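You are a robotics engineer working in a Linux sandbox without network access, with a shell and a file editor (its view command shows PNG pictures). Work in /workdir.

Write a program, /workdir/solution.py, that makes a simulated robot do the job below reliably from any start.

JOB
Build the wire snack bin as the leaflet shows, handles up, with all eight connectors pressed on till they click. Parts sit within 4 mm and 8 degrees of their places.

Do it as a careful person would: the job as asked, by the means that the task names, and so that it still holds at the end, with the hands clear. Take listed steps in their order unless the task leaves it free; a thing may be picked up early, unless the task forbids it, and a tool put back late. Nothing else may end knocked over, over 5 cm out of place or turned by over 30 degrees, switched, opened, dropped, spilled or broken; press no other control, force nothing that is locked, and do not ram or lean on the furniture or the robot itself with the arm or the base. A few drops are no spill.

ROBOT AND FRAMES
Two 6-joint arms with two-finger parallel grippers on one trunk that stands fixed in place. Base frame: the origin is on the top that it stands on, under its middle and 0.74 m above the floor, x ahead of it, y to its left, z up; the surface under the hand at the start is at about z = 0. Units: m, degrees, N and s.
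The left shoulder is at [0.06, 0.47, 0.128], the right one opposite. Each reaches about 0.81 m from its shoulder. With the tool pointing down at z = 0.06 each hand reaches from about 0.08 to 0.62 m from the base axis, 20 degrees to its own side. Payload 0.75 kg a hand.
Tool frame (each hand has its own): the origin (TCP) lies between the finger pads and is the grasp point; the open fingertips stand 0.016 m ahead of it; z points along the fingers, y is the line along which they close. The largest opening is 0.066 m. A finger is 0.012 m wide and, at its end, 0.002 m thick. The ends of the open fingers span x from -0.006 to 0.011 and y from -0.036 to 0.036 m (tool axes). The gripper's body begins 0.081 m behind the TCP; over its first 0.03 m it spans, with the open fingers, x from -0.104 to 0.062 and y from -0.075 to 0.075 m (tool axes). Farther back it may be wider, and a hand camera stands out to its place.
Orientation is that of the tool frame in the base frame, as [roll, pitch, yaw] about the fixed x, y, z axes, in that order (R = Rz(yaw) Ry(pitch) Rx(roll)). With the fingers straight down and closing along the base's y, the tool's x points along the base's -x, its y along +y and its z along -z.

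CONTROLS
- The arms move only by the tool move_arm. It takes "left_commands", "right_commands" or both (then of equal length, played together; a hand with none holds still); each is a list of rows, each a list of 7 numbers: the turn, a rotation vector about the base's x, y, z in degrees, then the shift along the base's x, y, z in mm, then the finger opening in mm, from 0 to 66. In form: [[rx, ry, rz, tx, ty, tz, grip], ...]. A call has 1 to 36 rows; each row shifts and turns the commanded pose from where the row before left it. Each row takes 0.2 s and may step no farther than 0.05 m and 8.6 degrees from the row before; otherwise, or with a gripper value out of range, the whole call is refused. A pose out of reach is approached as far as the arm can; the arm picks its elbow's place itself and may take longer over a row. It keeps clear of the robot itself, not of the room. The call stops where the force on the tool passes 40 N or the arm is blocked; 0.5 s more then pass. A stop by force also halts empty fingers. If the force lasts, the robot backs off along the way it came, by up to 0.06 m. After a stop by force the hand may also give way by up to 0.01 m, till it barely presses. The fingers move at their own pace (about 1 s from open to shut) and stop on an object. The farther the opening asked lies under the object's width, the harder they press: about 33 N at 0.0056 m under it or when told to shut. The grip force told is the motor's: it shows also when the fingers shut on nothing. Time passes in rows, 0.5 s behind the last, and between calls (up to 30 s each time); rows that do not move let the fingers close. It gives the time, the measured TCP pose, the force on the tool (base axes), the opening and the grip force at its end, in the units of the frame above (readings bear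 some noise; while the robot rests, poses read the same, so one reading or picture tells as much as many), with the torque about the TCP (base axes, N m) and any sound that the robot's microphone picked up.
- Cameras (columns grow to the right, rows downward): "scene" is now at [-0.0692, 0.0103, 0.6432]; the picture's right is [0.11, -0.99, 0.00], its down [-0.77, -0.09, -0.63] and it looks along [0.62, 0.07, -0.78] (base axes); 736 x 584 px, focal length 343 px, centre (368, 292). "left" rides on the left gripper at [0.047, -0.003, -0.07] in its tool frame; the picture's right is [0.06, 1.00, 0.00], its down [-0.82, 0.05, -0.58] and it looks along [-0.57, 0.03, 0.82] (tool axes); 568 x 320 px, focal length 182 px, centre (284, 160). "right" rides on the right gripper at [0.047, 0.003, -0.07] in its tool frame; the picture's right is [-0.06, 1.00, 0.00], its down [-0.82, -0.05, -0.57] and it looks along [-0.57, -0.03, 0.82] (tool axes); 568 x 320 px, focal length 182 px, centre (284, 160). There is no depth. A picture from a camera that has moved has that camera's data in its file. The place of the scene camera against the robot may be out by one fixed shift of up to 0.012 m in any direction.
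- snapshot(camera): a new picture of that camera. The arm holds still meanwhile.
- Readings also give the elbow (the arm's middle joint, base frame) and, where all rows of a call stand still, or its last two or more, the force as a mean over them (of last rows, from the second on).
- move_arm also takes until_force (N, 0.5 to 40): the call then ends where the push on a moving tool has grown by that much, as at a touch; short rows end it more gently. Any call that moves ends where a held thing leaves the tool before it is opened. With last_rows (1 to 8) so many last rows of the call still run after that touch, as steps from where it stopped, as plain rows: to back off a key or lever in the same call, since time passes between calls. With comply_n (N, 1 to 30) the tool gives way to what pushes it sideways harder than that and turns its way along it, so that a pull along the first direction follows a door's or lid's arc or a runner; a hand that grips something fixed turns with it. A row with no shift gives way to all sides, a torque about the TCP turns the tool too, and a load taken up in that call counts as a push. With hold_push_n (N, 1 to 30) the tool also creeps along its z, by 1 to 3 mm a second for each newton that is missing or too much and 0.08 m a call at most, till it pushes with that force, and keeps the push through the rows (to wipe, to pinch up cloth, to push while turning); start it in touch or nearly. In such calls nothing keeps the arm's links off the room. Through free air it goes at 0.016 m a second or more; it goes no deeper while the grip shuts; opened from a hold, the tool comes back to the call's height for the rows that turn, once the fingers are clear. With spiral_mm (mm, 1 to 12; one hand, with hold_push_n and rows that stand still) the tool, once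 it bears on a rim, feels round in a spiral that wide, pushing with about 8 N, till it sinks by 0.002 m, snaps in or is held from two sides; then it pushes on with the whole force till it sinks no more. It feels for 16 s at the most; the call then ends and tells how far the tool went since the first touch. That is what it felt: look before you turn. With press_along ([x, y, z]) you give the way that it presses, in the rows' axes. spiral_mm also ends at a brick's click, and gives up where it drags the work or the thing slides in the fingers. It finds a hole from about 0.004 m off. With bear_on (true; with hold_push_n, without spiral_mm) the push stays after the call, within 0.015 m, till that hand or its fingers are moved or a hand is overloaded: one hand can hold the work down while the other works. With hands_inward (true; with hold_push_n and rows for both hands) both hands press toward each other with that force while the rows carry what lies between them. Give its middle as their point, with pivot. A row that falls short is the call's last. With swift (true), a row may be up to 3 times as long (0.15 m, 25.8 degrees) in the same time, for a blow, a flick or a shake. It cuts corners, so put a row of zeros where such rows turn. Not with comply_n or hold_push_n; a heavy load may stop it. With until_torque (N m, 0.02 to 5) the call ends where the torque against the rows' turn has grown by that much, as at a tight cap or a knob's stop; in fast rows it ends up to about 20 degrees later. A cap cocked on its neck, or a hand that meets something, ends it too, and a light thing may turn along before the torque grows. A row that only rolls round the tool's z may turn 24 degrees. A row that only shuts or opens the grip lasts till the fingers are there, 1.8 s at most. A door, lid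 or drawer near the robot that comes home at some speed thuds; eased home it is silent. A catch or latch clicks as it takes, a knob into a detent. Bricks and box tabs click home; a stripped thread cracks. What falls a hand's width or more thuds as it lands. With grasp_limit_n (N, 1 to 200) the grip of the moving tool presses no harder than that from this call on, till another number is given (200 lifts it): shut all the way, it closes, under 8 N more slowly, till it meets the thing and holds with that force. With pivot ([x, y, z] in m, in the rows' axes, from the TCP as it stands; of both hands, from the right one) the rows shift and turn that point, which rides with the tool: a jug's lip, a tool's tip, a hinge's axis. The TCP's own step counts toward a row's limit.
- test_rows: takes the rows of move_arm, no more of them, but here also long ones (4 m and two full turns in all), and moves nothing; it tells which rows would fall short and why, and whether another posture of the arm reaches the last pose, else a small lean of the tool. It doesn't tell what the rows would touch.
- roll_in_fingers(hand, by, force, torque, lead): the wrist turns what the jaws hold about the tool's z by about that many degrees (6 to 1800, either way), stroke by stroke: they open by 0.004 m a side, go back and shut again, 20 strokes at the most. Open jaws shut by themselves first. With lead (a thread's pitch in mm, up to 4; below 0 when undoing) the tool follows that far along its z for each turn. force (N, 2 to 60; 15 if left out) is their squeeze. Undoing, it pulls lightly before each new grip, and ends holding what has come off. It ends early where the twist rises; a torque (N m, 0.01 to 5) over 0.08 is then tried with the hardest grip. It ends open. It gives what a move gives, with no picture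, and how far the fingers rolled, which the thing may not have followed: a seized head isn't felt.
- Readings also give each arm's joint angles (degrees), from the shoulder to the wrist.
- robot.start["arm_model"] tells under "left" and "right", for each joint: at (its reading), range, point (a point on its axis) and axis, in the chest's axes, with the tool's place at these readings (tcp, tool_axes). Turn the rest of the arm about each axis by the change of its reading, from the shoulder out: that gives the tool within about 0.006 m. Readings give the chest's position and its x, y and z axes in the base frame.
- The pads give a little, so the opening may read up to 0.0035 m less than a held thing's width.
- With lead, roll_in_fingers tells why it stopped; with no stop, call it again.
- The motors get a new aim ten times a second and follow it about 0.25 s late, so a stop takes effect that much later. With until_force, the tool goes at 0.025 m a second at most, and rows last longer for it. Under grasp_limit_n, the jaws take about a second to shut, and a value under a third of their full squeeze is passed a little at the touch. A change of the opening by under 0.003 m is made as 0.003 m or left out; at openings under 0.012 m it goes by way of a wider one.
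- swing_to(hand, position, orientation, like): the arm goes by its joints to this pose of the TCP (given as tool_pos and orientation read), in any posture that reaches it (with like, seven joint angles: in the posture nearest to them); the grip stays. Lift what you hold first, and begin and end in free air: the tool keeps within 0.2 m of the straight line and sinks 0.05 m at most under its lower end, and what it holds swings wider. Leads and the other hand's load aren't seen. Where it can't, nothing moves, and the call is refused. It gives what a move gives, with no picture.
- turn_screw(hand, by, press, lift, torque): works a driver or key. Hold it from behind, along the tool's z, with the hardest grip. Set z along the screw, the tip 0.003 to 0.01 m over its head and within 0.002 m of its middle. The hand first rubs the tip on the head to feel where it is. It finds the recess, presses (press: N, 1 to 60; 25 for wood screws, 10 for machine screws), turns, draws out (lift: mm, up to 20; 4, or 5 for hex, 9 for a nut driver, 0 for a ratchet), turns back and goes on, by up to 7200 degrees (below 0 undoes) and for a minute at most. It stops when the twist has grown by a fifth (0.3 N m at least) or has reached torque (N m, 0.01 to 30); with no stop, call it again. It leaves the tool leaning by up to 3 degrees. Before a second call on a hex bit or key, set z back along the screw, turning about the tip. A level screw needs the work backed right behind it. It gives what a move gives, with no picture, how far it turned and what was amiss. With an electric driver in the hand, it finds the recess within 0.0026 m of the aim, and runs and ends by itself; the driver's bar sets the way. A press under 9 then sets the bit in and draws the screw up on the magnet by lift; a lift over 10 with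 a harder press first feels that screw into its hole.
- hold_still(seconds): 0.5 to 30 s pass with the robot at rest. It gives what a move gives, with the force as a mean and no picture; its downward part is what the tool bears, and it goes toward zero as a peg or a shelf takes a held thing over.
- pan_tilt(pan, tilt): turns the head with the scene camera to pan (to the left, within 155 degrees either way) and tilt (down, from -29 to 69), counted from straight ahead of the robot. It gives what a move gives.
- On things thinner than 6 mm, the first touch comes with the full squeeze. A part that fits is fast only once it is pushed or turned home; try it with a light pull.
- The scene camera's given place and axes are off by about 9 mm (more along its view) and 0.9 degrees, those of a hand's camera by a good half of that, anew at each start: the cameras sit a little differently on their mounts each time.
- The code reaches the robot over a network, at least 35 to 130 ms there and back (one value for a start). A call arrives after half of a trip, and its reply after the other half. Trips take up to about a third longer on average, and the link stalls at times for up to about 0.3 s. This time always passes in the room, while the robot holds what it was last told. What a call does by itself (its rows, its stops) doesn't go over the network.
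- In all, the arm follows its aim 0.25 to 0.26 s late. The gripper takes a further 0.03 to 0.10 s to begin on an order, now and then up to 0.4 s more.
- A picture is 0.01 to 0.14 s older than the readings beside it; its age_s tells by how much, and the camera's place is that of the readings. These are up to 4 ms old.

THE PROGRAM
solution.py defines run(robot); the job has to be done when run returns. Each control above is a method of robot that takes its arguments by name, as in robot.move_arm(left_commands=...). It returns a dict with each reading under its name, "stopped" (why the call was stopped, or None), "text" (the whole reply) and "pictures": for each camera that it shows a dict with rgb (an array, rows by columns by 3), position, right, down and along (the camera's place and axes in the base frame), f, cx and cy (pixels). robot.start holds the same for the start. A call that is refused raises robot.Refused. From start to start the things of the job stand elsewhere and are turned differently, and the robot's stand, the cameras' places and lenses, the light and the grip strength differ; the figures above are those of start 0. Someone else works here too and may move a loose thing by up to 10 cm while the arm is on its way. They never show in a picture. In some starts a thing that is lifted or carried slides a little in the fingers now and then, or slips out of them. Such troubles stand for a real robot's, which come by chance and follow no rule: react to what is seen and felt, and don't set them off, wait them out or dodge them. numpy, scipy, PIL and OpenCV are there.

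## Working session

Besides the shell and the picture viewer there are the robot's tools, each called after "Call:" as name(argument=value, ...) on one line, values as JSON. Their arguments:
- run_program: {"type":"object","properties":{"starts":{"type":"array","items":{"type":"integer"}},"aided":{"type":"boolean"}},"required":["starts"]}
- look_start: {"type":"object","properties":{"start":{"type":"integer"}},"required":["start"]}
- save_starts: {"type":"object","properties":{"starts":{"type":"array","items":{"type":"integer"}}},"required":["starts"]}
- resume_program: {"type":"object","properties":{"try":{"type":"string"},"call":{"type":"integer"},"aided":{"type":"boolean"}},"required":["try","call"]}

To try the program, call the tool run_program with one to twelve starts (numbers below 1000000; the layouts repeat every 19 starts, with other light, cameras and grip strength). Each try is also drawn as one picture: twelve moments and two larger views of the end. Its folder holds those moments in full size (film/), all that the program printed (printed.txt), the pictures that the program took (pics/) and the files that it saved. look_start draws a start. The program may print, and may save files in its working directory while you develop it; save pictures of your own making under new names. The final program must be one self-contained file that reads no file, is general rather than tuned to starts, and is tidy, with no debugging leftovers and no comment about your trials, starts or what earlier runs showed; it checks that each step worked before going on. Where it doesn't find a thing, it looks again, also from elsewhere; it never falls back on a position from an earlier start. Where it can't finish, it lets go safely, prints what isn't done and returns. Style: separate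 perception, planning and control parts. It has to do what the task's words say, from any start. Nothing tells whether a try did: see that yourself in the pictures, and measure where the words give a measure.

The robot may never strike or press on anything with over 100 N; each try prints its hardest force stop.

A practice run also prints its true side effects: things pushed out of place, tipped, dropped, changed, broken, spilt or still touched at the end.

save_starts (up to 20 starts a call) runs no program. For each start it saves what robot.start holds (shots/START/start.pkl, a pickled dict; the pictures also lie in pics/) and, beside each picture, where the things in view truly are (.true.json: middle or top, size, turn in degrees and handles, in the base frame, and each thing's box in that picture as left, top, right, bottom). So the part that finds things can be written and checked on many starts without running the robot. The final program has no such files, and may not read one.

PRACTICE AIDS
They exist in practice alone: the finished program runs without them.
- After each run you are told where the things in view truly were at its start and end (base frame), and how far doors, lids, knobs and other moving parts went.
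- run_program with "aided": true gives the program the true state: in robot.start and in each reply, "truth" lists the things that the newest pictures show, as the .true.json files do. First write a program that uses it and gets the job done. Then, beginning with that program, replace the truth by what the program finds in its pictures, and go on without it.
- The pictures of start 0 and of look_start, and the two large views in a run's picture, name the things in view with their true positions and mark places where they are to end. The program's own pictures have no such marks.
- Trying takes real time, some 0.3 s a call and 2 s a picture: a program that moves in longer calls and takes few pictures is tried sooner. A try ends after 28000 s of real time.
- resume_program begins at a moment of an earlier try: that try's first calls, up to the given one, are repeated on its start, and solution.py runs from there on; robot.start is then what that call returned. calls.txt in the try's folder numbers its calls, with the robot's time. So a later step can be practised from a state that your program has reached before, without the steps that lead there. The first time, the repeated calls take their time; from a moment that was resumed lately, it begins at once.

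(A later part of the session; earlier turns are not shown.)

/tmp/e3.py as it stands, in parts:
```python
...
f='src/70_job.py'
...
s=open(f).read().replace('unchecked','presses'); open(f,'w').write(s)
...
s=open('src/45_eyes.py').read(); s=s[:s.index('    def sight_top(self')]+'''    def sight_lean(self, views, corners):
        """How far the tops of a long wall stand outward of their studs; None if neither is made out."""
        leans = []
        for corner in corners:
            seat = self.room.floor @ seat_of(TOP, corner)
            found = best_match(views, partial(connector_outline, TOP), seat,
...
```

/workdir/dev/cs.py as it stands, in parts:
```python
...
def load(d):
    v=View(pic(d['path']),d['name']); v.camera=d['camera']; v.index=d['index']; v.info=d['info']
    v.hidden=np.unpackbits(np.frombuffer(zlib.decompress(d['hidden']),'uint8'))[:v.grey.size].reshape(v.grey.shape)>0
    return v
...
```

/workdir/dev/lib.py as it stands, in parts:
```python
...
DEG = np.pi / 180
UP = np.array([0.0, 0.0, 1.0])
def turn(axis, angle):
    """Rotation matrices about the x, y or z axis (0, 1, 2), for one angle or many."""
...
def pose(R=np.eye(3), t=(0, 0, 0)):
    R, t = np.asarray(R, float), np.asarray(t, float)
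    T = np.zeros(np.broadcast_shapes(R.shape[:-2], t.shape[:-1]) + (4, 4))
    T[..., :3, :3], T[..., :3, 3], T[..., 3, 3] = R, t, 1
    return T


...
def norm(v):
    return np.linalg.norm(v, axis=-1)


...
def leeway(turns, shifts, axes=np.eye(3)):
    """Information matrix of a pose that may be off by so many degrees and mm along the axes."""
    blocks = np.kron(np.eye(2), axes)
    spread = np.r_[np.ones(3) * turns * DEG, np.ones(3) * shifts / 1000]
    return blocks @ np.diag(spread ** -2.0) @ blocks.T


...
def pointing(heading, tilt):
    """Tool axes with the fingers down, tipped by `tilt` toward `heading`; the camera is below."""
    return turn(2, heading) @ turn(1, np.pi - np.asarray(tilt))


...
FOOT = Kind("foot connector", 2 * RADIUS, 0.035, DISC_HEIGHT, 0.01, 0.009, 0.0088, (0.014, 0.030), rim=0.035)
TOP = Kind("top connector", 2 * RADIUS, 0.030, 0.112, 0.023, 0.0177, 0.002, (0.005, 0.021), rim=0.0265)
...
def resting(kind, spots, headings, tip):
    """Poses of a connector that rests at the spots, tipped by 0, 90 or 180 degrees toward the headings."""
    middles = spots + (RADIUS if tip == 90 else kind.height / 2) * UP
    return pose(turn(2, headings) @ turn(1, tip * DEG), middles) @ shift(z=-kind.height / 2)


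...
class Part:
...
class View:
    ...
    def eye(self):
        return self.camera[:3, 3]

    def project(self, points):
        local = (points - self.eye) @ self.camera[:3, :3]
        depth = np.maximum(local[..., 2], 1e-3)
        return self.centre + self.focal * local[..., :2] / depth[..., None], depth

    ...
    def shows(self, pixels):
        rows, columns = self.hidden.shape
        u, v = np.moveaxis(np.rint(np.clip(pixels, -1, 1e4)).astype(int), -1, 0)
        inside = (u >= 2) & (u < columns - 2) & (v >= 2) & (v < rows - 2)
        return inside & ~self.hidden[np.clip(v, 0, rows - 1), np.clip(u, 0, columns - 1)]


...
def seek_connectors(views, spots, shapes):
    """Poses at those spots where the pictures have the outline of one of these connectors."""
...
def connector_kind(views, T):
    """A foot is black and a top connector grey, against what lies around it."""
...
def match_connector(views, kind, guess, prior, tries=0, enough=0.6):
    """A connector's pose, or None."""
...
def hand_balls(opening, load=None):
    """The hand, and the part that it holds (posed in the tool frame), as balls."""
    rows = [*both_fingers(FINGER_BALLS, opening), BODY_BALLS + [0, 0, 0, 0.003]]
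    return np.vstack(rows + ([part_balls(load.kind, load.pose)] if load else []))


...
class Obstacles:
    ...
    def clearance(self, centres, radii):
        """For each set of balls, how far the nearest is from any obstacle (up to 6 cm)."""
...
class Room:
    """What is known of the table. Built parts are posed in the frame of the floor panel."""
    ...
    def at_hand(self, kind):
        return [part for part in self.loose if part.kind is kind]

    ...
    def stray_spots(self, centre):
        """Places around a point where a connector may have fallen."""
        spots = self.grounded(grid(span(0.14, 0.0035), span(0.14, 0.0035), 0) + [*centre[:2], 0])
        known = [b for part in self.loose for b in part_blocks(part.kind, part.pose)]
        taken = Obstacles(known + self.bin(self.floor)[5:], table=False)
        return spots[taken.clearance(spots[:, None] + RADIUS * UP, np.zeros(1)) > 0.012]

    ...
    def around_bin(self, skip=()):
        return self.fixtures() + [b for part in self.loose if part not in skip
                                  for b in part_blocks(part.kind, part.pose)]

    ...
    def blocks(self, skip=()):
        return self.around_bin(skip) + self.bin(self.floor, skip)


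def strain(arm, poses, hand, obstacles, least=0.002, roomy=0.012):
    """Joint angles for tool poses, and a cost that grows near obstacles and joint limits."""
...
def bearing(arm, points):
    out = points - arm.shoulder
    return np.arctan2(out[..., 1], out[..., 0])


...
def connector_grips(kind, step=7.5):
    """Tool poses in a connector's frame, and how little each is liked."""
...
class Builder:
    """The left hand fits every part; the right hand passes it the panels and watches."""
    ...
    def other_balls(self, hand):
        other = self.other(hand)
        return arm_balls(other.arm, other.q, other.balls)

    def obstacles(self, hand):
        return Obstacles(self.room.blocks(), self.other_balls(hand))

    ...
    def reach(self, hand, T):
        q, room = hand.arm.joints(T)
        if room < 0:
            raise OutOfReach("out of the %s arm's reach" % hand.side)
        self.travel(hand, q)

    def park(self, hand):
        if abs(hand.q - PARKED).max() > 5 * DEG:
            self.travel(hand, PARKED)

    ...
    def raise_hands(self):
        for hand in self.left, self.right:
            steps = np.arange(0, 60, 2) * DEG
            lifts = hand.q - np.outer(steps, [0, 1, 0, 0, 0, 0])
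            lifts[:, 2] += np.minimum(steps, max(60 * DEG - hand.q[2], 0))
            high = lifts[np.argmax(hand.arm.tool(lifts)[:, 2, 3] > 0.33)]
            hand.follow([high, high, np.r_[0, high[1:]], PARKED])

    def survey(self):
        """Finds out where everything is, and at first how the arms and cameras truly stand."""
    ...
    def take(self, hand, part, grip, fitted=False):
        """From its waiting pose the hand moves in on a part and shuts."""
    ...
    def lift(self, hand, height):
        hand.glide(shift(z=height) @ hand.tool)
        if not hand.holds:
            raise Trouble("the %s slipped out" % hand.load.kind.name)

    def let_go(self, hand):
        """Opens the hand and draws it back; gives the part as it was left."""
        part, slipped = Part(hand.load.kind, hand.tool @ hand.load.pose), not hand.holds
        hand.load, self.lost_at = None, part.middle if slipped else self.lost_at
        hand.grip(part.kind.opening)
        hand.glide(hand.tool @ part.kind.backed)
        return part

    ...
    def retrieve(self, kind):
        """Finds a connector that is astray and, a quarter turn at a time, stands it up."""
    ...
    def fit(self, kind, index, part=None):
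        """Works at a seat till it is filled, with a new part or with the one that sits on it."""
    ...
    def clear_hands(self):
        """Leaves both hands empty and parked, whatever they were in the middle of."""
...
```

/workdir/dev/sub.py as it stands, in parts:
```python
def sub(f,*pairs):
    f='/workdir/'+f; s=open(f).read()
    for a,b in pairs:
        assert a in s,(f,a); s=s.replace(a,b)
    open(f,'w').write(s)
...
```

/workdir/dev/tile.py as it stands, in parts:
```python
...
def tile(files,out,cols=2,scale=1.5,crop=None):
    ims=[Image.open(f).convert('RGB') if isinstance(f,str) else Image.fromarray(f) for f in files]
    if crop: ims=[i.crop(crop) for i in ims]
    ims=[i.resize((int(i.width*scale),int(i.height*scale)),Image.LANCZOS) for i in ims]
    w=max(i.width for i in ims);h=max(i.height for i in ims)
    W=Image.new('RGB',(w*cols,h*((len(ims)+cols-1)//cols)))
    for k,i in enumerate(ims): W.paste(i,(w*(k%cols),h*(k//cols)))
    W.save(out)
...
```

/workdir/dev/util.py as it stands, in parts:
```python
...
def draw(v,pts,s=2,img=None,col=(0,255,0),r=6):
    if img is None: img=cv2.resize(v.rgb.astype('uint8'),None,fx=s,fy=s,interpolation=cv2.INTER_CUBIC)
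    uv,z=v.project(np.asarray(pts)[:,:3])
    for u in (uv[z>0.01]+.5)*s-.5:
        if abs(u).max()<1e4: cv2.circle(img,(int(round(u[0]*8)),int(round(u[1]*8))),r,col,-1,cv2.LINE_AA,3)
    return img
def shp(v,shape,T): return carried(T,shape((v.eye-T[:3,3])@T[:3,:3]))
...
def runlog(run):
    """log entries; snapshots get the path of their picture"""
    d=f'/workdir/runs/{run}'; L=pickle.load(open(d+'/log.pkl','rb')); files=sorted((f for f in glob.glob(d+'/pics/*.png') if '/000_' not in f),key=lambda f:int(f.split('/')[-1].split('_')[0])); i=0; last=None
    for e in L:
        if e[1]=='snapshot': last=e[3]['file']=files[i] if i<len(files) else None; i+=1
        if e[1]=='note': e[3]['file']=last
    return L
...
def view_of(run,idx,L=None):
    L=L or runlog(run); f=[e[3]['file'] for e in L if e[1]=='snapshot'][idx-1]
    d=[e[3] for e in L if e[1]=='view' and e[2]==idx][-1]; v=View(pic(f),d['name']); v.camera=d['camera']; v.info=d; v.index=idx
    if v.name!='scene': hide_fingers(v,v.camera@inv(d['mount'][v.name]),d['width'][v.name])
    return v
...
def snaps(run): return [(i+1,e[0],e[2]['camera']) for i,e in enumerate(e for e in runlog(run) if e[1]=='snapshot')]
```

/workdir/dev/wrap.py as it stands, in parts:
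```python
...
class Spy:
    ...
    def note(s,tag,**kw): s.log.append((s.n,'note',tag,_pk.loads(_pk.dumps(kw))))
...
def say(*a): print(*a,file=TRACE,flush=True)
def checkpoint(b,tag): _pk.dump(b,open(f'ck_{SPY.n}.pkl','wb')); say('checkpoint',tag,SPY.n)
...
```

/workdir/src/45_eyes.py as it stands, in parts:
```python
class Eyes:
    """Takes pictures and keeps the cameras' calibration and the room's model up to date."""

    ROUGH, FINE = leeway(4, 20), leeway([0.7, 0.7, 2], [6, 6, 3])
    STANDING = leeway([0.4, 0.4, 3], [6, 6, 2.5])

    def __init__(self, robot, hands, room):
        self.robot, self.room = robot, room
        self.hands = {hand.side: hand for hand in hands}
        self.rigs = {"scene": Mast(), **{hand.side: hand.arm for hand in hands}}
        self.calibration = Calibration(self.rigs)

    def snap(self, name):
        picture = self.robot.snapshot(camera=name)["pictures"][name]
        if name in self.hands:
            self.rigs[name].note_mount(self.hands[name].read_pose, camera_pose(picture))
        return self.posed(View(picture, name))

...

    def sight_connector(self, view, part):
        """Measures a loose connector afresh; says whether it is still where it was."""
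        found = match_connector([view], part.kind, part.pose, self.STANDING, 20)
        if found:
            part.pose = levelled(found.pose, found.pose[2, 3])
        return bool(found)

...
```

```bash
cd /workdir; sed -n 300,600p src/70_job.py; cat dev/wrap.py dev/expd.py dev/brief.sh dev/util.py
```

```text
        self.park(self.left)
        parts = room.at_hand(kind)
        if not parts:
            raise Trouble("no %s is to be seen" % kind.name)
        self.relay = plan_panel(hand.arm, self.left.arm, parts, seat, room)
        if not self.relay:
            raise OutOfReach("no grips suit the %s" % kind.name)
        part, grip, hand.opening = self.relay.part, self.relay.grips[hand.side], kind.opening
        self.reach(hand, part.pose @ grip @ kind.backed)
        if not self.eyes.sight_panel([self.eyes.snap(hand.side), self.eyes.snap("scene")], part):
            raise Trouble("the %s is no longer in its place" % kind.name)
        self.take(hand, part, grip)
        room.loose.remove(part)
        self.lift(hand, 0.04)
        self.hand_over(hand)

    def hand_over(self, giver):
        taker, load = self.other(giver), giver.load
        self.reach(giver, self.relay.station @ inv(load.pose))
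        self.eyes.sight_held_panel([self.eyes.snap("scene")], giver)
        panel, grip = Part(load.kind, giver.tool @ load.pose, load.home), self.relay.grips[taker.side]
        taker.opening = load.kind.opening
        self.reach(taker, panel.pose @ grip @ load.kind.backed)
        self.take(taker, panel, grip)
        self.let_go(giver)
        self.park(giver)

    # -- fitting

    def line_up(self, index, taken):
        """Holds the part over its seat and measures both; gives the seat and the entry to it."""
        hand, room, eyes, kind = self.left, self.room, self.eyes, self.left.load.kind
        seat = seat_of(kind, index)
        for _ in range(3):
            floor, held = room.floor, hand.load.pose
            spin = easiest_turn(hand.arm, hand.load, floor @ seat, Obstacles(room.blocks()))
            if spin is None:
                raise OutOfReach("the hand cannot bring the %s to its seat" % kind.name)
            self.reach(hand, floor @ seat @ hover_of(kind) @ spin @ inv(held))
            views = self.view_bin() if kind is FOOT else self.view_bin(self.watch(kind, floor @ seat, taken))
            if kind.slots:
                eyes.sight_held_connector(views[-1])
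            elif not eyes.sight_held_panel(views, hand):
                continue
            if near(floor, room.floor, 3, 6) and near(held, hand.load.pose, 8, 10):
                break
        for wall in room.walls_at(index) if kind is TOP else ():
            eyes.sight_wall(views, wall)
        entry = top_entry(room, index) if kind is TOP else seat
        return room.floor @ seat @ spin, room.floor @ entry @ spin

    def bring_in(self, index):
        """Lowers the held part till it has caught in its seat, and gives that seat."""
        hand, kind, taken = self.left, self.left.load.kind, []
        self.begun = kind, index
        for _ in range(4):
            seat, entry = self.line_up(index, taken)
            hand.clicked, self.room.touched = False, True
            height = self.lower(hand, seat, entry, kind.tight)
            if height < kind.caught and hand.holds:
                return seat
            hand.relax()
            self.lift(hand, kind.engaged + 0.014 - height)
        raise Trouble("the %s does not go into its seat" % kind.name)

    def square(self, seat):
        """Moves a fitted top connector to a place in the bin; its long wall leans along with it."""
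        hand, grip = self.left, inv(self.left.load.pose)
        seat = (self.room.floor @ seat)[:3, 3]
        for _ in range(4):
            top = hand.tool @ hand.load.pose
            if norm(top[:2, 3] - seat[:2]) < 0.001 and top[2, 3] < seat[2] + 0.0012:
                break
            goal = pose(top[:3, :3], np.minimum(seat, [np.inf, np.inf, top[2, 3] - 0.0005]))
            hand.nudge(goal @ grip, goal[:3, 3], FINE_WEIGHTS)

    def find_in_seat(self, kind, index):
        """The part that sits in or on a seat, as measured; None if there is none."""
        part, taken = Part(kind, seat_of(kind, index)), [self.right.q]
        sight = self.eyes.sight_seated if kind.slots else self.eyes.sight_wall
        view = self.eyes.snap("right")
        for looks_left in 2, 1, 0:
            if sight(self.view_bin(view), part):
                return part
            if looks_left:
                view = self.watch(kind, self.room.floor @ part.pose, taken)
        return None

    def grip_again(self, parts):
        """Takes hold of the handiest of these parts of the bin, and gives that one."""
        hand, room = self.left, self.room
        self.park(self.right)
        plan = plan_hold(hand.arm, parts, room.floor[None], room, self.other_balls(hand))
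        if not plan or not self.take_fitted(*plan):
            raise Trouble("the %s cannot be gripped again" % parts[0].kind.name)
        return plan[0]

    def fit_connector(self, kind, corner, part):
        """Presses a connector on; says whether it clicked."""
        hand, room, seat = self.left, self.room, seat_of(kind, corner)
        if part:
            self.grip_again([part])
            hand.clicked, goal = False, room.floor @ seat
        else:
            self.fetch_connector(kind, room.floor @ seat)
            goal = self.bring_in(corner)
        hand.load.home = None
        for _ in range(3):
            if not hand.push(goal[:3, 3]):
                break
            self.sink(hand, goal, goal, kind.tight)
        if hand.clicked:
            room.built[kind, corner] = Part(kind, seat)
            if kind is TOP:
                self.square(inward(seat, 0.001))
        self.let_go(hand)
        return hand.clicked

    def fit_panel(self, kind, index, part):
        """Lets a panel down into the feet."""
        hand, room = self.left, self.room
        if part:
            self.grip_again([part])
            hand.load.home = self.relay.part.pose
            self.lift(hand, 0.04)
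        else:
            self.fetch_panel(kind, room.floor @ seat_of(kind, index))
        self.bring_in(index)
        hand.relax()
        self.let_go(hand)

    def fit(self, kind, index, part=None):
        """Works at a seat till it is filled, with a new part or with the one that sits on it."""
        for _ in range(4):
            if kind.slots:
                if self.fit_connector(kind, index, part):
                    return
            elif not (part and stands_in_feet(part)):
                self.fit_panel(kind, index, part)
            part = self.find_in_seat(kind, index)
            if not part:
                raise Trouble("the %s has not stayed on its seat" % kind.name)
            if not kind.slots and stands_in_feet(part):
                self.room.built[kind, index] = part
                return self.straighten(part, index)
        if not kind.slots or part.pose[2, 3] > kind.seat + 0.003:
            raise Trouble("the %s does not go home" % kind.name)
        self.room.built[kind, index] = part
        self.doubts.append("a %s did not click" % kind.name)

    def straighten(self, wall, index):
        """Pinches a wall that leans where it would be if it stood upright."""
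        if abs(wall.pose[2, 1]) > 2 * DEG:
            wall.pose = seat_of(wall.kind, index)
            self.grip_again([wall])
            self.let_go(self.left)

    def take_fitted(self, part, grip):
        """Takes hold of a part of the bin; says whether the bin was still where it had been."""
        hand, room, floor = self.left, self.room, self.room.floor
        hand.opening = part.kind.opening
        self.reach(hand, floor @ part.pose @ grip @ part.kind.backed)
        self.view_bin()
        if near(floor, room.floor, 3, 8):
            self.take(hand, Part(part.kind, room.floor @ part.pose), grip, fitted=True)
        return bool(hand.load)

    def right_wall(self, corners, lean, press):
        """Takes a leaning long wall by one of its tops, and moves that so far inward of its stud."""
        seats = {self.room.built[TOP, corner]: seat_of(TOP, corner) for corner in corners}
        for top, seat in seats.items():
            top.pose = inward(seat, -lean)
        self.square(inward(seats[self.grip_again(list(seats))], press))
        self.let_go(self.left)

    def true_up(self):
        """Measures the top connectors, and rights a long wall that has come to lean with them."""
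        room, lefts, rights = self.room, [], []
        presses = {(0, 1): 0.0015, (2, 3): 0.0015}  # each wall's corners, and how far to press it in
        for _ in range(7):
            self.park(self.right)
            self.look(self.left, room.floor[:3, 3] + 0.09 * UP, Wish((0.2, 0.25, 0.3), (45, 90)), lefts)
            views, sound = self.view_bin(self.watch(TOP, room.floor, rights)), 0
            for corners in presses:
                lean = self.eyes.sight_lean(views, corners)
                if lean is not None and not -0.003 < lean < 0.0022:
                    self.right_wall(corners, lean, presses[corners])
                    presses[corners] += 0.4 * lean
                    break
                sound += lean is not None
            if sound == 2:
                return
        self.doubts.append("a long wall may lean")

    def drag_floor(self):
        """Slides the bin, by a fitted part, to where the left hand works better; says whether it did."""
        hand, room = self.left, self.room
        plan = plan_drag(hand.arm, room, self.other_balls(hand))
        if not plan:
            return False
        part, grip, way = plan
        if self.take_fitted(part, grip):
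            grip = inv(room.floor) @ hand.tool
            for leg in np.array_split(way[1:], 4):
                hand.follow(hand.arm.joints(shift(z=0.001) @ leg @ grip, hand.q)[0])
            room.floor = levelled(hand.tool @ inv(grip))
            self.let_go(hand)
            self.view_bin()
        return True

    def next_seat(self):
        """The easiest seat of the step that is due, after bringing the bin within reach."""
        room = self.room
        seats = [seat for seat in room.bare_seats() if seat[0] is room.bare_seats()[0][0]]
        for drags_left in 3, 2, 1, 0:
            self.park(self.right)
            costs = fitting_costs(self.left.arm, room.floor[None], room, seats)[:, 0]
            if not room.built or not drags_left or self.sited and costs.min() < AWKWARD:
                break
            moved = self.drag_floor()
            self.sited = not moved or bool(room.fitted(LONG))
            if not moved:
                break
        return seats[costs.argmin()]

    # -- the whole

    def clear_hands(self):
        """Leaves both hands empty and parked, whatever they were in the middle of."""
        if not self.room.surveyed:
            return
        for hand in self.left, self.right:
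            load = hand.load
            if load and (not hand.holds or load.home is None or self.other(hand).load):
                self.let_go(hand)
            elif self.obstacles(hand).clearance(*arm_balls(hand.arm, hand.q, hand.balls)) < 0.02:
                hand.glide(shift(z=0.04) @ hand.tool if load else hand.tool @ shift(z=-0.04))
        for hand in self.left, self.right:
            if hand.load:
                self.put_back(hand)
        for hand in self.left, self.right:
            self.park(hand)

    def build(self):
        """Works through the steps; after a setback it empties its hands and looks at all anew."""
        self.raise_hands()
        for _ in range(SETBACKS):
            try:
                self.clear_hands()
                self.survey()
                if self.begun in self.room.bare_seats() and (part := self.find_in_seat(*self.begun)):
                    self.fit(*self.begun, part)
                while self.room.bare_seats():
                    self.fit(*self.next_seat())
                return self.true_up()
            except (Trouble, self.robot.Refused) as trouble:
                print("Setback:", trouble)
                self.sited &= not isinstance(trouble, OutOfReach)
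        self.doubts.append("the walls are not checked")


def run(robot):
    builder = Builder(robot)
    try:
        builder.build()
        builder.clear_hands()
    except (Trouble, robot.Refused) as trouble:
        print("Stopped:", trouble)
    undone = ["a %s is not fitted" % kind.name for kind, _ in builder.room.bare_seats()]
    print("Not done: " + "; ".join(undone + builder.doubts) if undone or builder.doubts
          else "The bin is built.")
import pickle as _pk, time as _time, traceback as _tb
np.set_printoptions(precision=2, suppress=True, linewidth=200)
def g6(A,B): return gap(A,B)/np.r_[[DEG]*3,[.001]*3]
class Spy:
    def __init__(s, robot):
        s.r=robot; s.start=robot.start; s.Refused=robot.Refused; s.n=0; s.t0=_time.time(); s.log=[]; s.limit=globals().get('LIMIT',2400)
        s.last=robot.start; s.seen={}; s.pics=0; s.sounds=[]
        _pk.dump({k:v for k,v in robot.start.items()},open('start.pkl','wb'))
    def __reduce__(s): return (_get_spy,())
    def __getattr__(s, name):
        f=getattr(s.r,name)
        def call(**kw):
            if _time.time()-s.t0>s.limit: raise SystemExit('wall clock')
            r=f(**kw); s.n+=1
            if 'left_tool_pos' in r: s.last=r
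            s.pics+=name=='snapshot'; s.truth=r.get('truth',getattr(s,'truth',[]))
            extra=[l for l in r['text'].split('\n') if not l.startswith(('time','left_','right_','chest','head pan','left joints','right joints','stops so far'))]
            if extra and name!='snapshot': say('   !',s.n,' | '.join(extra)[:230])
            s.log.append((s.n,name,kw,{k:v for k,v in r.items() if k!='pictures'}))
            return r
        return call
    def true(s,name):
        say('   TRUTH',*['%s %s y%.1f t%.1f z%s;'%(t['name'],np.round(np.array(t['centre'])*1000),t['yaw'],t['tilt'],t['foot_top_z']) for t in s.truth if name in t['name']])
    def bin(s,room):
        fl=[t for t in s.truth if 'floor' in t['name']]
        if not fl: return
        F=flat(*fl[0]['centre'][:2],fl[0]['yaw']*DEG)
        if abs(wrap(yaw_of(F)-yaw_of(room.floor)))>np.pi/2: F=F@flat(0,0,np.pi)
        o=[]; ft=np.array([t['centre'] for t in s.truth if 'foot' in t['name']]); 
        if len(ft)==4:
            P=place(F,STUDS); ft=np.array([ft[norm(ft-p).argmin()] for p in P])
            if norm(ft-P)[:].max()<.03: d=ft[0]+ft[3]-ft[1]-ft[2]; F=flat(*ft.mean(0)[:2],np.arctan2(d[1],d[0]))
        for t in s.truth:
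            p=place(inv(F),np.array([t['centre']]))[0]
            if ('connector' in t['name'] or 'wire panel' in t['name']) and 'tray' not in t['name'] and abs(p[0])<.14 and abs(p[1])<.11:
                o.append('%s[%.0f %.0f %.0f y%.0f t%.0f]'%(t['name'][0],*p*1000,wrap(t['yaw']*DEG-yaw_of(F),np.pi/2)/DEG,t['tilt']))
        say('   BIN',g6(room.floor,F)[2:5].round(1),*sorted(o))
    def held(s,h):
        fl=[t for t in s.truth if 'floor' in t['name']]; cs=[t for t in s.truth if 'connector' in t['name'] and 'tray' not in t['name']]
        if not fl or not cs: return ''
        fl=fl[0]; S=place(flat(*fl['centre'][:2],fl['yaw']*DEG),STUDS); c=min(cs,key=lambda t:norm(t['centre']-h.tool[:3,3]))
        d=c['centre']-S[norm(S-c['centre']).argmin()]
        return '(%.0f %.0f z%.0f t%d y%d)'%(*(d*1000-[0,0,23.5 if 'foot' in c['name'] else 127]),c['tilt'],wrap((c['yaw']-fl['yaw'])*DEG,np.pi/2)/DEG)
    def note(s,tag,**kw): s.log.append((s.n,'note',tag,_pk.loads(_pk.dumps(kw))))
def _get_spy(): return SPY
def say(*a): print(*a,file=TRACE,flush=True)
def checkpoint(b,tag): _pk.dump(b,open(f'ck_{SPY.n}.pkl','wb')); say('checkpoint',tag,SPY.n)
def _as_lib():
    import sys,types
    m=types.ModuleType('lib'); m.__dict__.update(globals()); sys.modules['lib']=m
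    for o in list(globals().values()):
        if getattr(o,'__module__',None)==__name__ and isinstance(o,(type,types.FunctionType)): o.__module__='lib'
    Kind.__reduce__=lambda s:[n for n in('FOOT','TOP','LONG','SHORT') if globals()[n] is s][0]
def restore(path):
    b=_pk.load(open(path,'rb')); return b
def _spy_on():
    _as_lib()
    g=globals(); m0=g['match']; v0=View.__init__
    def init(s,*a): v0(s,*a); s.index=SPY.pics; s.call=SPY.n
    View.__init__=init
    def match(views,shape,*a,**k):
        r=m0(views,shape,*a,**k)
        for v in views:
            M=carried(r.pose,shape((v.eye-r.pose[:3,3])@r.pose[:3,:3])); uv=v.project(M[:,:3])[0]
            SPY.log.append((SPY.n,'match',v.index,dict(uv=uv[v.shows(uv)].astype('float32'),share=r.share,count=r.count,pose=r.pose,camera=v.camera,by=_tb.extract_stack(limit=2)[0].name)))
        return r
    g['match']=match
    p0=Eyes.posed
    def posed(s,v):
        r=p0(s,v); SPY.log.append((SPY.n,'view',v.index,dict(camera=v.camera,name=v.name,q={k:h.q for k,h in s.hands.items()},tool={k:h.tool for k,h in s.hands.items()},mount={k:h.arm.mount() for k,h in s.hands.items()},width={k:h.width for k,h in s.hands.items()},load={k:h.load and (h.load.kind.name,h.load.pose.copy()) for k,h in s.hands.items()},floor=s.room.floor))); return r
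    Eyes.posed=posed
    def trace(cls,name):
        f=getattr(cls,name)
        def w(s,*a,**k):
            before=s.room.floor; loads={n:h.load and h.load.pose.copy() for n,h in s.hands.items()}; parts=[(p,p.pose.copy()) for p in a if isinstance(p,Part)]
            r=f(s,*a,**k); o=[]
            if name=='sight_floor' and before is not None: o=[g6(before,s.room.floor)[2:5],'cost %.0f n %d'%(s.calibration.cost,len(s.calibration.stands))]
            if name=='sight_lean': o=[a[1],r and round(r*1000,1)]
            if 'held' in name: o=[g6(loads[n],h.load.pose) for n,h in s.hands.items() if h.load]
            o+=[g6(T,p.pose) for p,T in parts]
            say('  ',SPY.n,name,*['%s#%d'%(v.name,v.index) for v in a if isinstance(v,View)],r if isinstance(r,(bool,np.bool_,type(None))) else '',*o); return r
        setattr(cls,name,w)
    for n in dir(Eyes):
        if n.startswith('sight_'): trace(Eyes,n)
    def step(name):
        f=getattr(Builder,name)
        def w(s,*a,**k):
            say(SPY.n,name,*[getattr(x,'name',getattr(x,'side',x)) for x in a if isinstance(x,(Kind,Hand,int,str,np.integer))],'wall %.0f cpu %.0f'%(_time.time()-SPY.t0,_time.process_time()))
            if name=='lower': Hand._watch=(a[0],a[1],a[0].load.pose)
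            if name=='lower' and not np.allclose(a[1],a[2]): say('      entry',g6(a[1],a[2])[3:5])
            if name=='next_seat': checkpoint(s,'')
            try: return f(s,*a,**k)
            except Trouble as e: say('   TROUBLE in',name,e); raise
            finally:
                if name in('let_go','lift','tamp'): Hand._watch=None
                if name in('fit_connector','fit_panel','drag_floor','right_wall','true_up'): SPY.bin(s.room)
        setattr(Builder,name,w)
    for n,f in list(vars(Builder).items()):
        if callable(f) and not n.startswith('_') and n not in('other','other_balls','obstacles','travel','reach','settle','look','park','watch','view_bin'): step(n)
    p1=Hand.push
    def push(s,*a): say(SPY.n,'press'); return p1(s,*a)
    Hand.push=push
    Hand._watch=None; n0=Hand._note
    def _note(s,r):
        n0(s,r)
        if Hand._watch and Hand._watch[0] is s: say('     ',SPY.n,g6(Hand._watch[1],s.tool@Hand._watch[2]),'F',s.force,'w %.1f'%(s.width*1000),SPY.held(s))
    Hand._note=_note
_run=run
def run(robot):
    global SPY,TRACE
    TRACE=open('trace.txt','w'); SPY=Spy(robot); c0=_time.process_time(); _spy_on()
    try: _run(SPY)
    except BaseException: print(_tb.format_exc()[-900:]); say(_tb.format_exc())
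    finally:
        _pk.dump(SPY.log,open('log.pkl','wb')); say('END'); print('calls',SPY.n,'pics',SPY.pics,'wall %.0f cpu %.0f'%(_time.time()-SPY.t0,_time.process_time()-c0))
LIMIT=3300
#!/bin/bash
# one-screen digest of a try
grep -v '^      ' runs/$1/trace.txt | python -c "
import sys,re
out=[]
for l in sys.stdin:
    l=l.rstrip(); w=l.split()
    if not w: continue
    if 'TROUBLE' in l:
        if not out or 'TROUBLE' not in out[-1]: out.append('\n   '+l.strip()[:110]+'\n')
    elif w[0]=='!':
        out.append('<%s>'%('snap' if 'heard: snap' in l and len(l)<30 else l.strip()[2:90]))
    elif len(w)>1 and w[1].startswith('sight_'):
        if 'sight_lean' in l: out.append('lean='+w[-1])
        if ' False' in l: out.append('-'+w[1][6:]+(w[2] if '#' in w[2] else ''))
    elif len(w)>1 and w[1] in('fit_connector','fit_panel','drag_floor','clear_hands','true_up','right_connector','raise_panel'): out.append('\n%s %s %s:'%(w[0],w[1][:4] if w[1][:3]!='fit' else w[2],w[4] if w[1][:3]=='fit' else ''))
    elif len(w)>1 and w[1] in('line_up','right_wall','straighten','find_connectors','find_panels','find_floor','put_back','take','press'): out.append(w[1])
    elif w[0]=='BIN': last=l
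print(' '.join(out)); print(last if 'last' in dir() else '')
"
import sys,json,pickle,glob,time; sys.path.insert(0,'/workdir/dev')
from lib import *
from tile import tile
np.set_printoptions(precision=2,suppress=True,linewidth=200)
import lib; lib._get_spy=lambda:None
def pic(path):
    d=json.load(open(path[:-4]+'.json')); d['rgb']=cv2.imread(path)[...,::-1].copy(); return d
def draw(v,pts,s=2,img=None,col=(0,255,0),r=6):
    if img is None: img=cv2.resize(v.rgb.astype('uint8'),None,fx=s,fy=s,interpolation=cv2.INTER_CUBIC)
    uv,z=v.project(np.asarray(pts)[:,:3])
    for u in (uv[z>0.01]+.5)*s-.5:
        if abs(u).max()<1e4: cv2.circle(img,(int(round(u[0]*8)),int(round(u[1]*8))),r,col,-1,cv2.LINE_AA,3)
    return img
def shp(v,shape,T): return carried(T,shape((v.eye-T[:3,3])@T[:3,:3]))
def things(n): return json.load(open(f'/workdir/shots/{n}/pics/000_scene.true.json'))['things']
def g6(A,B): return gap(A,B)/np.r_[[DEG]*3,[.001]*3]
def runlog(run):
    """log entries; snapshots get the path of their picture"""
    d=f'/workdir/runs/{run}'; L=pickle.load(open(d+'/log.pkl','rb')); files=sorted((f for f in glob.glob(d+'/pics/*.png') if '/000_' not in f),key=lambda f:int(f.split('/')[-1].split('_')[0])); i=0; last=None
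    for e in L:
        if e[1]=='snapshot': last=e[3]['file']=files[i] if i<len(files) else None; i+=1
        if e[1]=='note': e[3]['file']=last
    return L
def notes(L,tag): return [e[3] for e in L if e[1]=='note' and e[2]==tag]
def overlay(run,idx,s=2,by=None,crop=None):
    """picture number idx (1-based, order of snapshots) with the logged matches"""
    L=runlog(run); f=[e[3]['file'] for e in L if e[1]=='snapshot'][idx-1]
    img=cv2.resize(cv2.imread(f)[...,::-1],None,fx=s,fy=s,interpolation=cv2.INTER_CUBIC); txt=[]
    for e in L:
        if e[1]=='match' and e[2]==idx and (by is None or e[3]['by'] in by):
            col=(0,255,0) if e[3]['share']>.7 else (255,255,0) if e[3]['share']>.5 else (255,0,0)
            for u in (e[3]['uv']+.5)*s-.5: cv2.circle(img,(int(round(u[0]*8)),int(round(u[1]*8))),6,col,-1,cv2.LINE_AA,3)
            txt.append('%s %.2f'%(e[3]['by'][-9:],e[3]['share']))
    if crop: img=img[crop[1]*s:crop[3]*s,crop[0]*s:crop[2]*s].copy()
    cv2.putText(img,'#%d '%idx+' '.join(txt)[:110],(4,14),0,.45,(0,255,255),1)
    return img
def view_of(run,idx,L=None):
    L=L or runlog(run); f=[e[3]['file'] for e in L if e[1]=='snapshot'][idx-1]
    d=[e[3] for e in L if e[1]=='view' and e[2]==idx][-1]; v=View(pic(f),d['name']); v.camera=d['camera']; v.info=d; v.index=idx
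    if v.name!='scene': hide_fingers(v,v.camera@inv(d['mount'][v.name]),d['width'][v.name])
    return v
def joint_log(run,side):
    st=pickle.load(open(f'/workdir/runs/{run}/start.pkl','rb')); A=Arm(st,side); aim=A.read_joints(st); T=A.chain(aim)[0]; out=[]
    for e in runlog(run):
        if e[1]=='move_arm' and side+'_commands' in e[2]:
            for r in e[2][side+'_commands']: T=nudged(T,np.r_[np.array(r[:3])*DEG,np.array(r[3:6])/1000])
            q=A.read_joints(e[3])
            if e[3]['stopped']: T=A.chain(q)[0]
            out.append((e[0],A.solve(T,q)[0],q,np.array(e[3][side+'_ft_force']),len(e[2][side+'_commands'])))
    return out
def last_overlay(run,idx,s=2,crop=None,by=None):
    L=runlog(run); f=[e[3]['file'] for e in L if e[1]=='snapshot'][idx-1]
    img=cv2.resize(cv2.imread(f)[...,::-1],None,fx=s,fy=s,interpolation=cv2.INTER_CUBIC)
    es=[e for e in L if e[1]=='match' and e[2]==idx and (by is None or e[3]['by'] in by)]
    if es:
        for u in (es[-1][3]['uv']+.5)*s-.5: cv2.circle(img,(int(round(u[0]*8)),int(round(u[1]*8))),6,(0,255,0),-1,cv2.LINE_AA,3)
    if crop: img=img[crop[1]*s:crop[3]*s,crop[0]*s:crop[2]*s].copy()
    cv2.putText(img,'#%d '%idx+(' %.2f'%es[-1][3]['share'] if es else ''),(4,14),0,.45,(0,255,255),1); return img
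def snaps(run): return [(i+1,e[0],e[2]['camera']) for i,e in enumerate(e for e in runlog(run) if e[1]=='snapshot')]
```

```bash
cd /workdir; cat > /tmp/a1.py <<'E'
from util import *
S=[s for s in snaps('013_start19') if s[1]>165]
print(S[:40])
L=runlog('013_start19')
for e in L:
    if e[1]=='snapshot' and e[0]>165:
        t=[x for x in e[3].get('truth',[]) if 'connector' in x['name'] and 'tray' not in x['name'] and x['tilt']>20]
        if t: print(e[0],t[0]); break
E
dev/py /tmp/a1.py; cat dev/t_loose.py; cat dev/sub.py; cat dev/tile.py
```

```text
[(36, 176, 'scene'), (37, 178, 'right'), (38, 180, 'right'), (39, 183, 'left'), (40, 185, 'left'), (41, 187, 'left'), (42, 189, 'left'), (43, 191, 'left'), (44, 193, 'left'), (45, 195, 'left'), (46, 197, 'scene'), (47, 199, 'right'), (48, 201, 'right'), (49, 204, 'left'), (50, 206, 'left'), (51, 208, 'left'), (52, 210, 'left'), (53, 212, 'left'), (54, 214, 'left'), (55, 216, 'left'), (56, 218, 'scene'), (57, 220, 'right'), (58, 222, 'right'), (59, 224, 'right'), (60, 226, 'right'), (61, 228, 'right'), (62, 231, 'left'), (63, 233, 'left'), (64, 235, 'left'), (65, 237, 'left'), (66, 239, 'left'), (67, 241, 'left'), (68, 243, 'left'), (69, 245, 'scene'), (70, 247, 'right'), (71, 249, 'right'), (72, 252, 'left'), (73, 254, 'left'), (74, 256, 'left'), (75, 258, 'left')]
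176 {'name': 'foot connector', 'centre': [0.592, 0.159, 0.018], 'size': [0.036, 0.036, 0.035], 'yaw': 106.0, 'tilt': 90, 'foot_top_z': [-0.004, 0.04]}
from util import *
import re,os,lib
def cases():
    if os.path.exists('/tmp/loose.pkl'): return pickle.load(open('/tmp/loose.pkl','rb'))
    C=[];D=[]
    for d in sorted(glob.glob('/workdir/runs/01[67]_*')):
        run=d.split('/')[-1]
        if run=='017_start63': continue
        L=runlog(run); sn=[e for e in L if e[1]=='snapshot']; V={e[2]:e[3] for e in L if e[1]=='view'}
        cks=sorted(glob.glob(d+'/ck_*'),key=lambda f:int(f.split('_')[-1][:-4])); room=pickle.load(open(cks[0],'rb')).room
        first=True
        for l in open(d+'/trace.txt'):
            m=re.match(r' *(\d+) sight_connector left#(\d+) (\w+)',l)
            if m:
                idx=int(m[2]); ms=[e[3] for e in L if e[1]=='match' and e[2]==idx]
                tool=V[idx]['tool']['left']@shift(z=.045); cs=[t for t in sn[idx-1][3]['truth'] if 'connector' in t['name'] and 'tray' not in t['name']]
                c=min(cs,key=lambda t:norm(t['centre']-tool[:3,3]))
                if m[3]=='True': C.append((run,idx,sn[idx-1][3]['file'],V[idx],'foot' in c['name'],ms[-1]['pose']))
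            m=re.match(r' *(\d+) sight_connectors',l)
            if m and first:
                first=False; k=[i for i,e in enumerate(sn) if e[0]==int(m[1])][0]
                D.append((run,[(sn[i][3]['file'],V[i+1]) for i in range(k-2,k+1)],room))
    pickle.dump((C,D),open('/tmp/loose.pkl','wb')); return C,D
def mk(f,info):
    v=View(pic(f),'left'); v.camera=info['camera']; hide_fingers(v,v.camera@inv(info['mount']['left']),info['width']['left']); return v
C,D=cases(); rng=np.random.default_rng(0); R=[]
for run,idx,f,info,foot,T in C:
    g=nudged(T,np.r_[0,0,rng.normal()*2*DEG,rng.normal(size=2)*.0015,0]); r=match_connector([mk(f,info)],FOOT if foot else TOP,g,Eyes.STANDING,20)
    e=g6(T,r.pose) if r else np.full(6,np.nan); R.append((foot,r.share if r else 0,*e))
    if not r or norm(e[3:])>1.5 or abs(e[2])>2.5: print(run[-2:],idx,foot,r and round(r.share,2),e.round(1))
R=np.array(R,float)
for k in 1,0: s=R[:,0]==k; print(k,s.sum(),np.percentile(R[s,1],[0,5,50]),np.sqrt(np.nanmean(R[s,2:]**2,0)))
class H: pass
for run,vs,room in D:
    before=[p for p in room.loose if p.kind.slots]; e=H(); e.room=room; e.STANDING=Eyes.STANDING; Eyes.sight_connectors(e,[mk(*v) for v in vs])
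    now=[p for p in room.loose if p.kind.slots]
    print(run[-2:],sum(any(p.kind is o.kind and norm(gap(p.pose,o.pose)[3:])<.003 for o in before) for p in now),len(now),end='; ')
def sub(f,*pairs):
    f='/workdir/'+f; s=open(f).read()
    for a,b in pairs:
        assert a in s,(f,a); s=s.replace(a,b)
    open(f,'w').write(s)
def between(f,a,b,new):
    f='/workdir/'+f; s=open(f).read(); i=s.index(a); j=s.index(b,i+1) if b else len(s); open(f,'w').write(s[:i]+new+s[j:])
import sys
from PIL import Image
def tile(files,out,cols=2,scale=1.5,crop=None):
    ims=[Image.open(f).convert('RGB') if isinstance(f,str) else Image.fromarray(f) for f in files]
    if crop: ims=[i.crop(crop) for i in ims]
    ims=[i.resize((int(i.width*scale),int(i.height*scale)),Image.LANCZOS) for i in ims]
    w=max(i.width for i in ims);h=max(i.height for i in ims)
    W=Image.new('RGB',(w*cols,h*((len(ims)+cols-1)//cols)))
    for k,i in enumerate(ims): W.paste(i,(w*(k%cols),h*(k//cols)))
    W.save(out)
if __name__=='__main__':
    tile(sys.argv[4:],sys.argv[1],int(sys.argv[2]),float(sys.argv[3]))
```

```bash
cd /workdir; cat > /tmp/e8.py <<'E'
import sys; sys.path.insert(0,'/workdir/dev')
from sub import *
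sub('src/45_eyes.py',('''    def sight_connector(self, view, part):
''','''    def sight_stray(self, views, kind, centre):
        """A connector near a point that is not yet listed, however it lies; None if there is none."""
        lying = resting(kind, np.zeros(3), np.arange(0, 180, 15) * DEG, 90)
        shapes, fits = [Part(kind, T) for T in (np.eye(4), *lying)], []
        for guess in seek_connectors(views, self.room.stray_spots(centre), shapes)[:5]:
            prior = self.LYING if Part(kind, guess).tip else self.STANDING
            if connector_kind(views, guess) is kind:
                fits += [match_connector(views, kind, T, prior, 6, 0.5)
                         for T in (guess, guess @ pose(turn(0, np.pi), kind.height * UP))]
        found = max(filter(None, fits), key=lambda fit: fit.merit, default=None)
        return found and Part(kind, found.pose)

    def sight_connector(self, view, part):
'''),('''    STANDING = leeway([0.4, 0.4, 3], [6, 6, 2.5])
''','''    STANDING, LYING = leeway([0.4, 0.4, 3], [6, 6, 2.5]), leeway([3, 3, 8], [6, 6, 2.5])
'''))
E
python /tmp/e8.py; bash dev/build.sh lib; cat > dev/expg.py <<'E'
LIMIT=1500
def _run(robot):
    b=Builder(robot); b.find_panels=lambda:None; b.raise_hands(); b.survey(); hand,room=b.left,b.room
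    rng=np.random.default_rng(int(abs(room.floor[0,3])*1e5))
    checkpoint(b,'surveyed')
    for n,kind in enumerate((FOOT,TOP,FOOT,TOP)):
        b.park(b.right)
        part=min(room.at_hand(kind),key=lambda p:norm(p.pose[:2,3]-[.42,.38]))
        grips,cost=connector_grips(kind); ob=Obstacles(room.blocks([part]),b.other_balls(hand))
        cost=cost+strain(hand.arm,part.pose@grips,hand_balls(kind.opening),ob)[1]+strain(hand.arm,part.pose@grips@kind.backed,hand_balls(kind.opening),ob)[1]
        grip=grips[cost.argmin()]; hand.opening=kind.opening; b.reach(hand,part.pose@grip@kind.backed)
        b.eyes.sight_connector(b.eyes.snap('left'),part); b.take(hand,part,grip); room.loose.remove(part); b.lift(hand,.05)
        for _ in range(300):
            p=np.array([rng.uniform(.33,.55),rng.uniform(.05,.45),.065]); 
            if Obstacles(room.around_bin()[:2]+room.around_bin()[3:],table=False).clearance(p[None,None]*[1,1,0],np.zeros(1))[0]<.045: continue
            T=pose(pointing(bearing(hand.arm,p)+rng.uniform(-.6,.6),rng.choice([-50,75,85])*DEG),p+[0,0,.02])
            if np.isfinite(strain(hand.arm,T[None],hand.balls,b.obstacles(hand),.01)[1][0]): break
        b.reach(hand,T); left=b.let_go(hand); b.lost_at=left.middle; robot.hold_still(seconds=2)
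        try: b.retrieve(kind)
        except Trouble as e: say('FAILED',e); b.clear_hands()
        say('DONE',n)
    b.clear_hands()
_s0=Eyes.sight_stray
def sight_stray(s,views,kind,centre):
    SPY.note('stray',idx=[v.index for v in views],kind=kind,centre=centre,room=s.room)
    r=_s0(s,views,kind,centre)
    known=[p.middle for p in s.room.loose]; ts={}
    for e in SPY.log:
        if e[1]=='snapshot' and e[0]>=views[0].call:
            for t in e[3].get('truth',[]):
                if t['name']==kind.name and min(norm(np.array(known)-t['centre']))>.015: ts[tuple(t['centre'])]=t
    say('   STRAY',r and ((r.middle*1000).round(),r.tip,r.pose[:3,2].round(2)),'truth',[(t['centre'],t['tilt'],t['yaw']) for t in ts.values()])
    return r
Eyes.sight_stray=sight_stray
E
cat dev/build.sh
cat > /tmp/a2.py <<'E'
from util import *
run='013_start19'; L=runlog(run)
ims=[]
for idx in (39,40,41,42,43,44,45,49,50,51):
    v=view_of(run,idx,L); uv=v.project(np.array([[.592,.159,.018]]))[0][0]; print(idx,uv.round(),v.shows(uv))
    if v.shows(uv):
        u,w=uv.astype(int); im=np.pad(v.rgb.astype('uint8'),((40,40),(40,40),(0,0)))[w:w+80,u:u+80]; ims.append(im)
tile(ims,'/tmp/o.png',5,3)
E
dev/py /tmp/a2.py
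```

```text
#!/bin/bash
# build.sh            -> final solution.py
# build.sh dev/x.py   -> solution.py with the dev wrapper and an experiment
cd /workdir
python - "$@" <<'P'
import sys,glob
parts=[open(f).read().strip('\n') for f in sorted(glob.glob('src/*.py'))]
lib='\n\n\n'.join(parts)+'\n'
open('dev/lib.py','w').write(lib)
if sys.argv[1:]==['lib']: sys.exit()
if sys.argv[1:]: lib+='\n\n'+'\n\n'.join(open(f).read() for f in sys.argv[1:]+['dev/wrap.py'])
open('solution.py','w').write(lib)
P
39 [106. 163.] False
40 [195. 196.] False
41 [265. 198.] True
42 [159. 167.] False
43 [158. 157.] False
44 [272. 209.] True
45 [323. 169.] True
49 [106. 165.] False
50 [195. 194.] False
51 [267. 198.] True
```

```bash
cd /workdir; sed -i 's/^def _run(robot)/def run(robot)/' dev/expg.py; cat > /tmp/a3.py <<'E'
from util import *
import os
run='013_start19'; L=runlog(run)
views=[view_of(run,i,L) for i in (41,44,45)]
cks=sorted(glob.glob(f'runs/{run}/ck_*'),key=lambda f:int(f.split('_')[-1][:-4])); print(cks)
room=Room(); old=pickle.load(open(cks[-1],'rb')).room
for k in 'floor leaflet tray rack loose built'.split(): setattr(room,k,getattr(old,k))
class H(Eyes):
    def __init__(s): pass
e=H(); e.room=room; t=time.time()
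r=e.sight_stray(views,FOOT,np.array([.55,.2,0])); print(time.time()-t, r and (r.middle*1000,r.tip,r.pose[:3,2]))
ims=[]
for v in views:
    u,w=v.project(np.array([[.592,.159,.018]]))[0][0].astype(int)
    im=draw(v,shp(v,partial(connector_shape,FOOT),r.pose),6,r=8) if r else cv2.resize(v.rgb.astype('uint8'),None,fx=6,fy=6)
    ims.append(im[6*(w-30):6*(w+30),6*(u-30):6*(u+30)])
tile(ims,'/tmp/o.png',3,1)
E
dev/py /tmp/a3.py
```

```text
['runs/013_start19/ck_41.pkl', 'runs/013_start19/ck_70.pkl', 'runs/013_start19/ck_127.pkl', 'runs/013_start19/ck_154.pkl', 'runs/013_start19/ck_195.pkl', 'runs/013_start19/ck_216.pkl', 'runs/013_start19/ck_243.pkl', 'runs/013_start19/ck_264.pkl', 'runs/013_start19/ck_285.pkl', 'runs/013_start19/ck_306.pkl', 'runs/013_start19/ck_327.pkl', 'runs/013_start19/ck_348.pkl', 'runs/013_start19/ck_369.pkl']
1.4072201251983643 (array([592.54, 152.41,  17.93]), 90, array([0.96, 0.27, 0.  ]))
```

View /tmp/o.png

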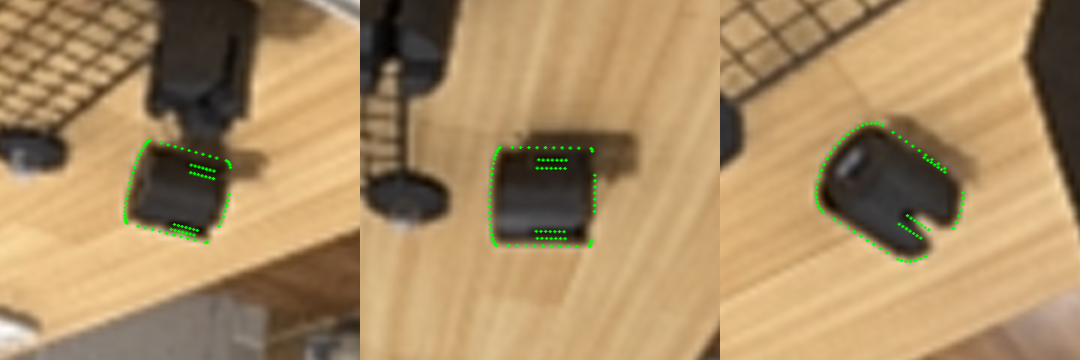

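```bash
cd /workdir; bash dev/build.sh dev/expg.py; python -c "import ast;ast.parse(open('solution.py').read())"
```

```text
(no output)
```

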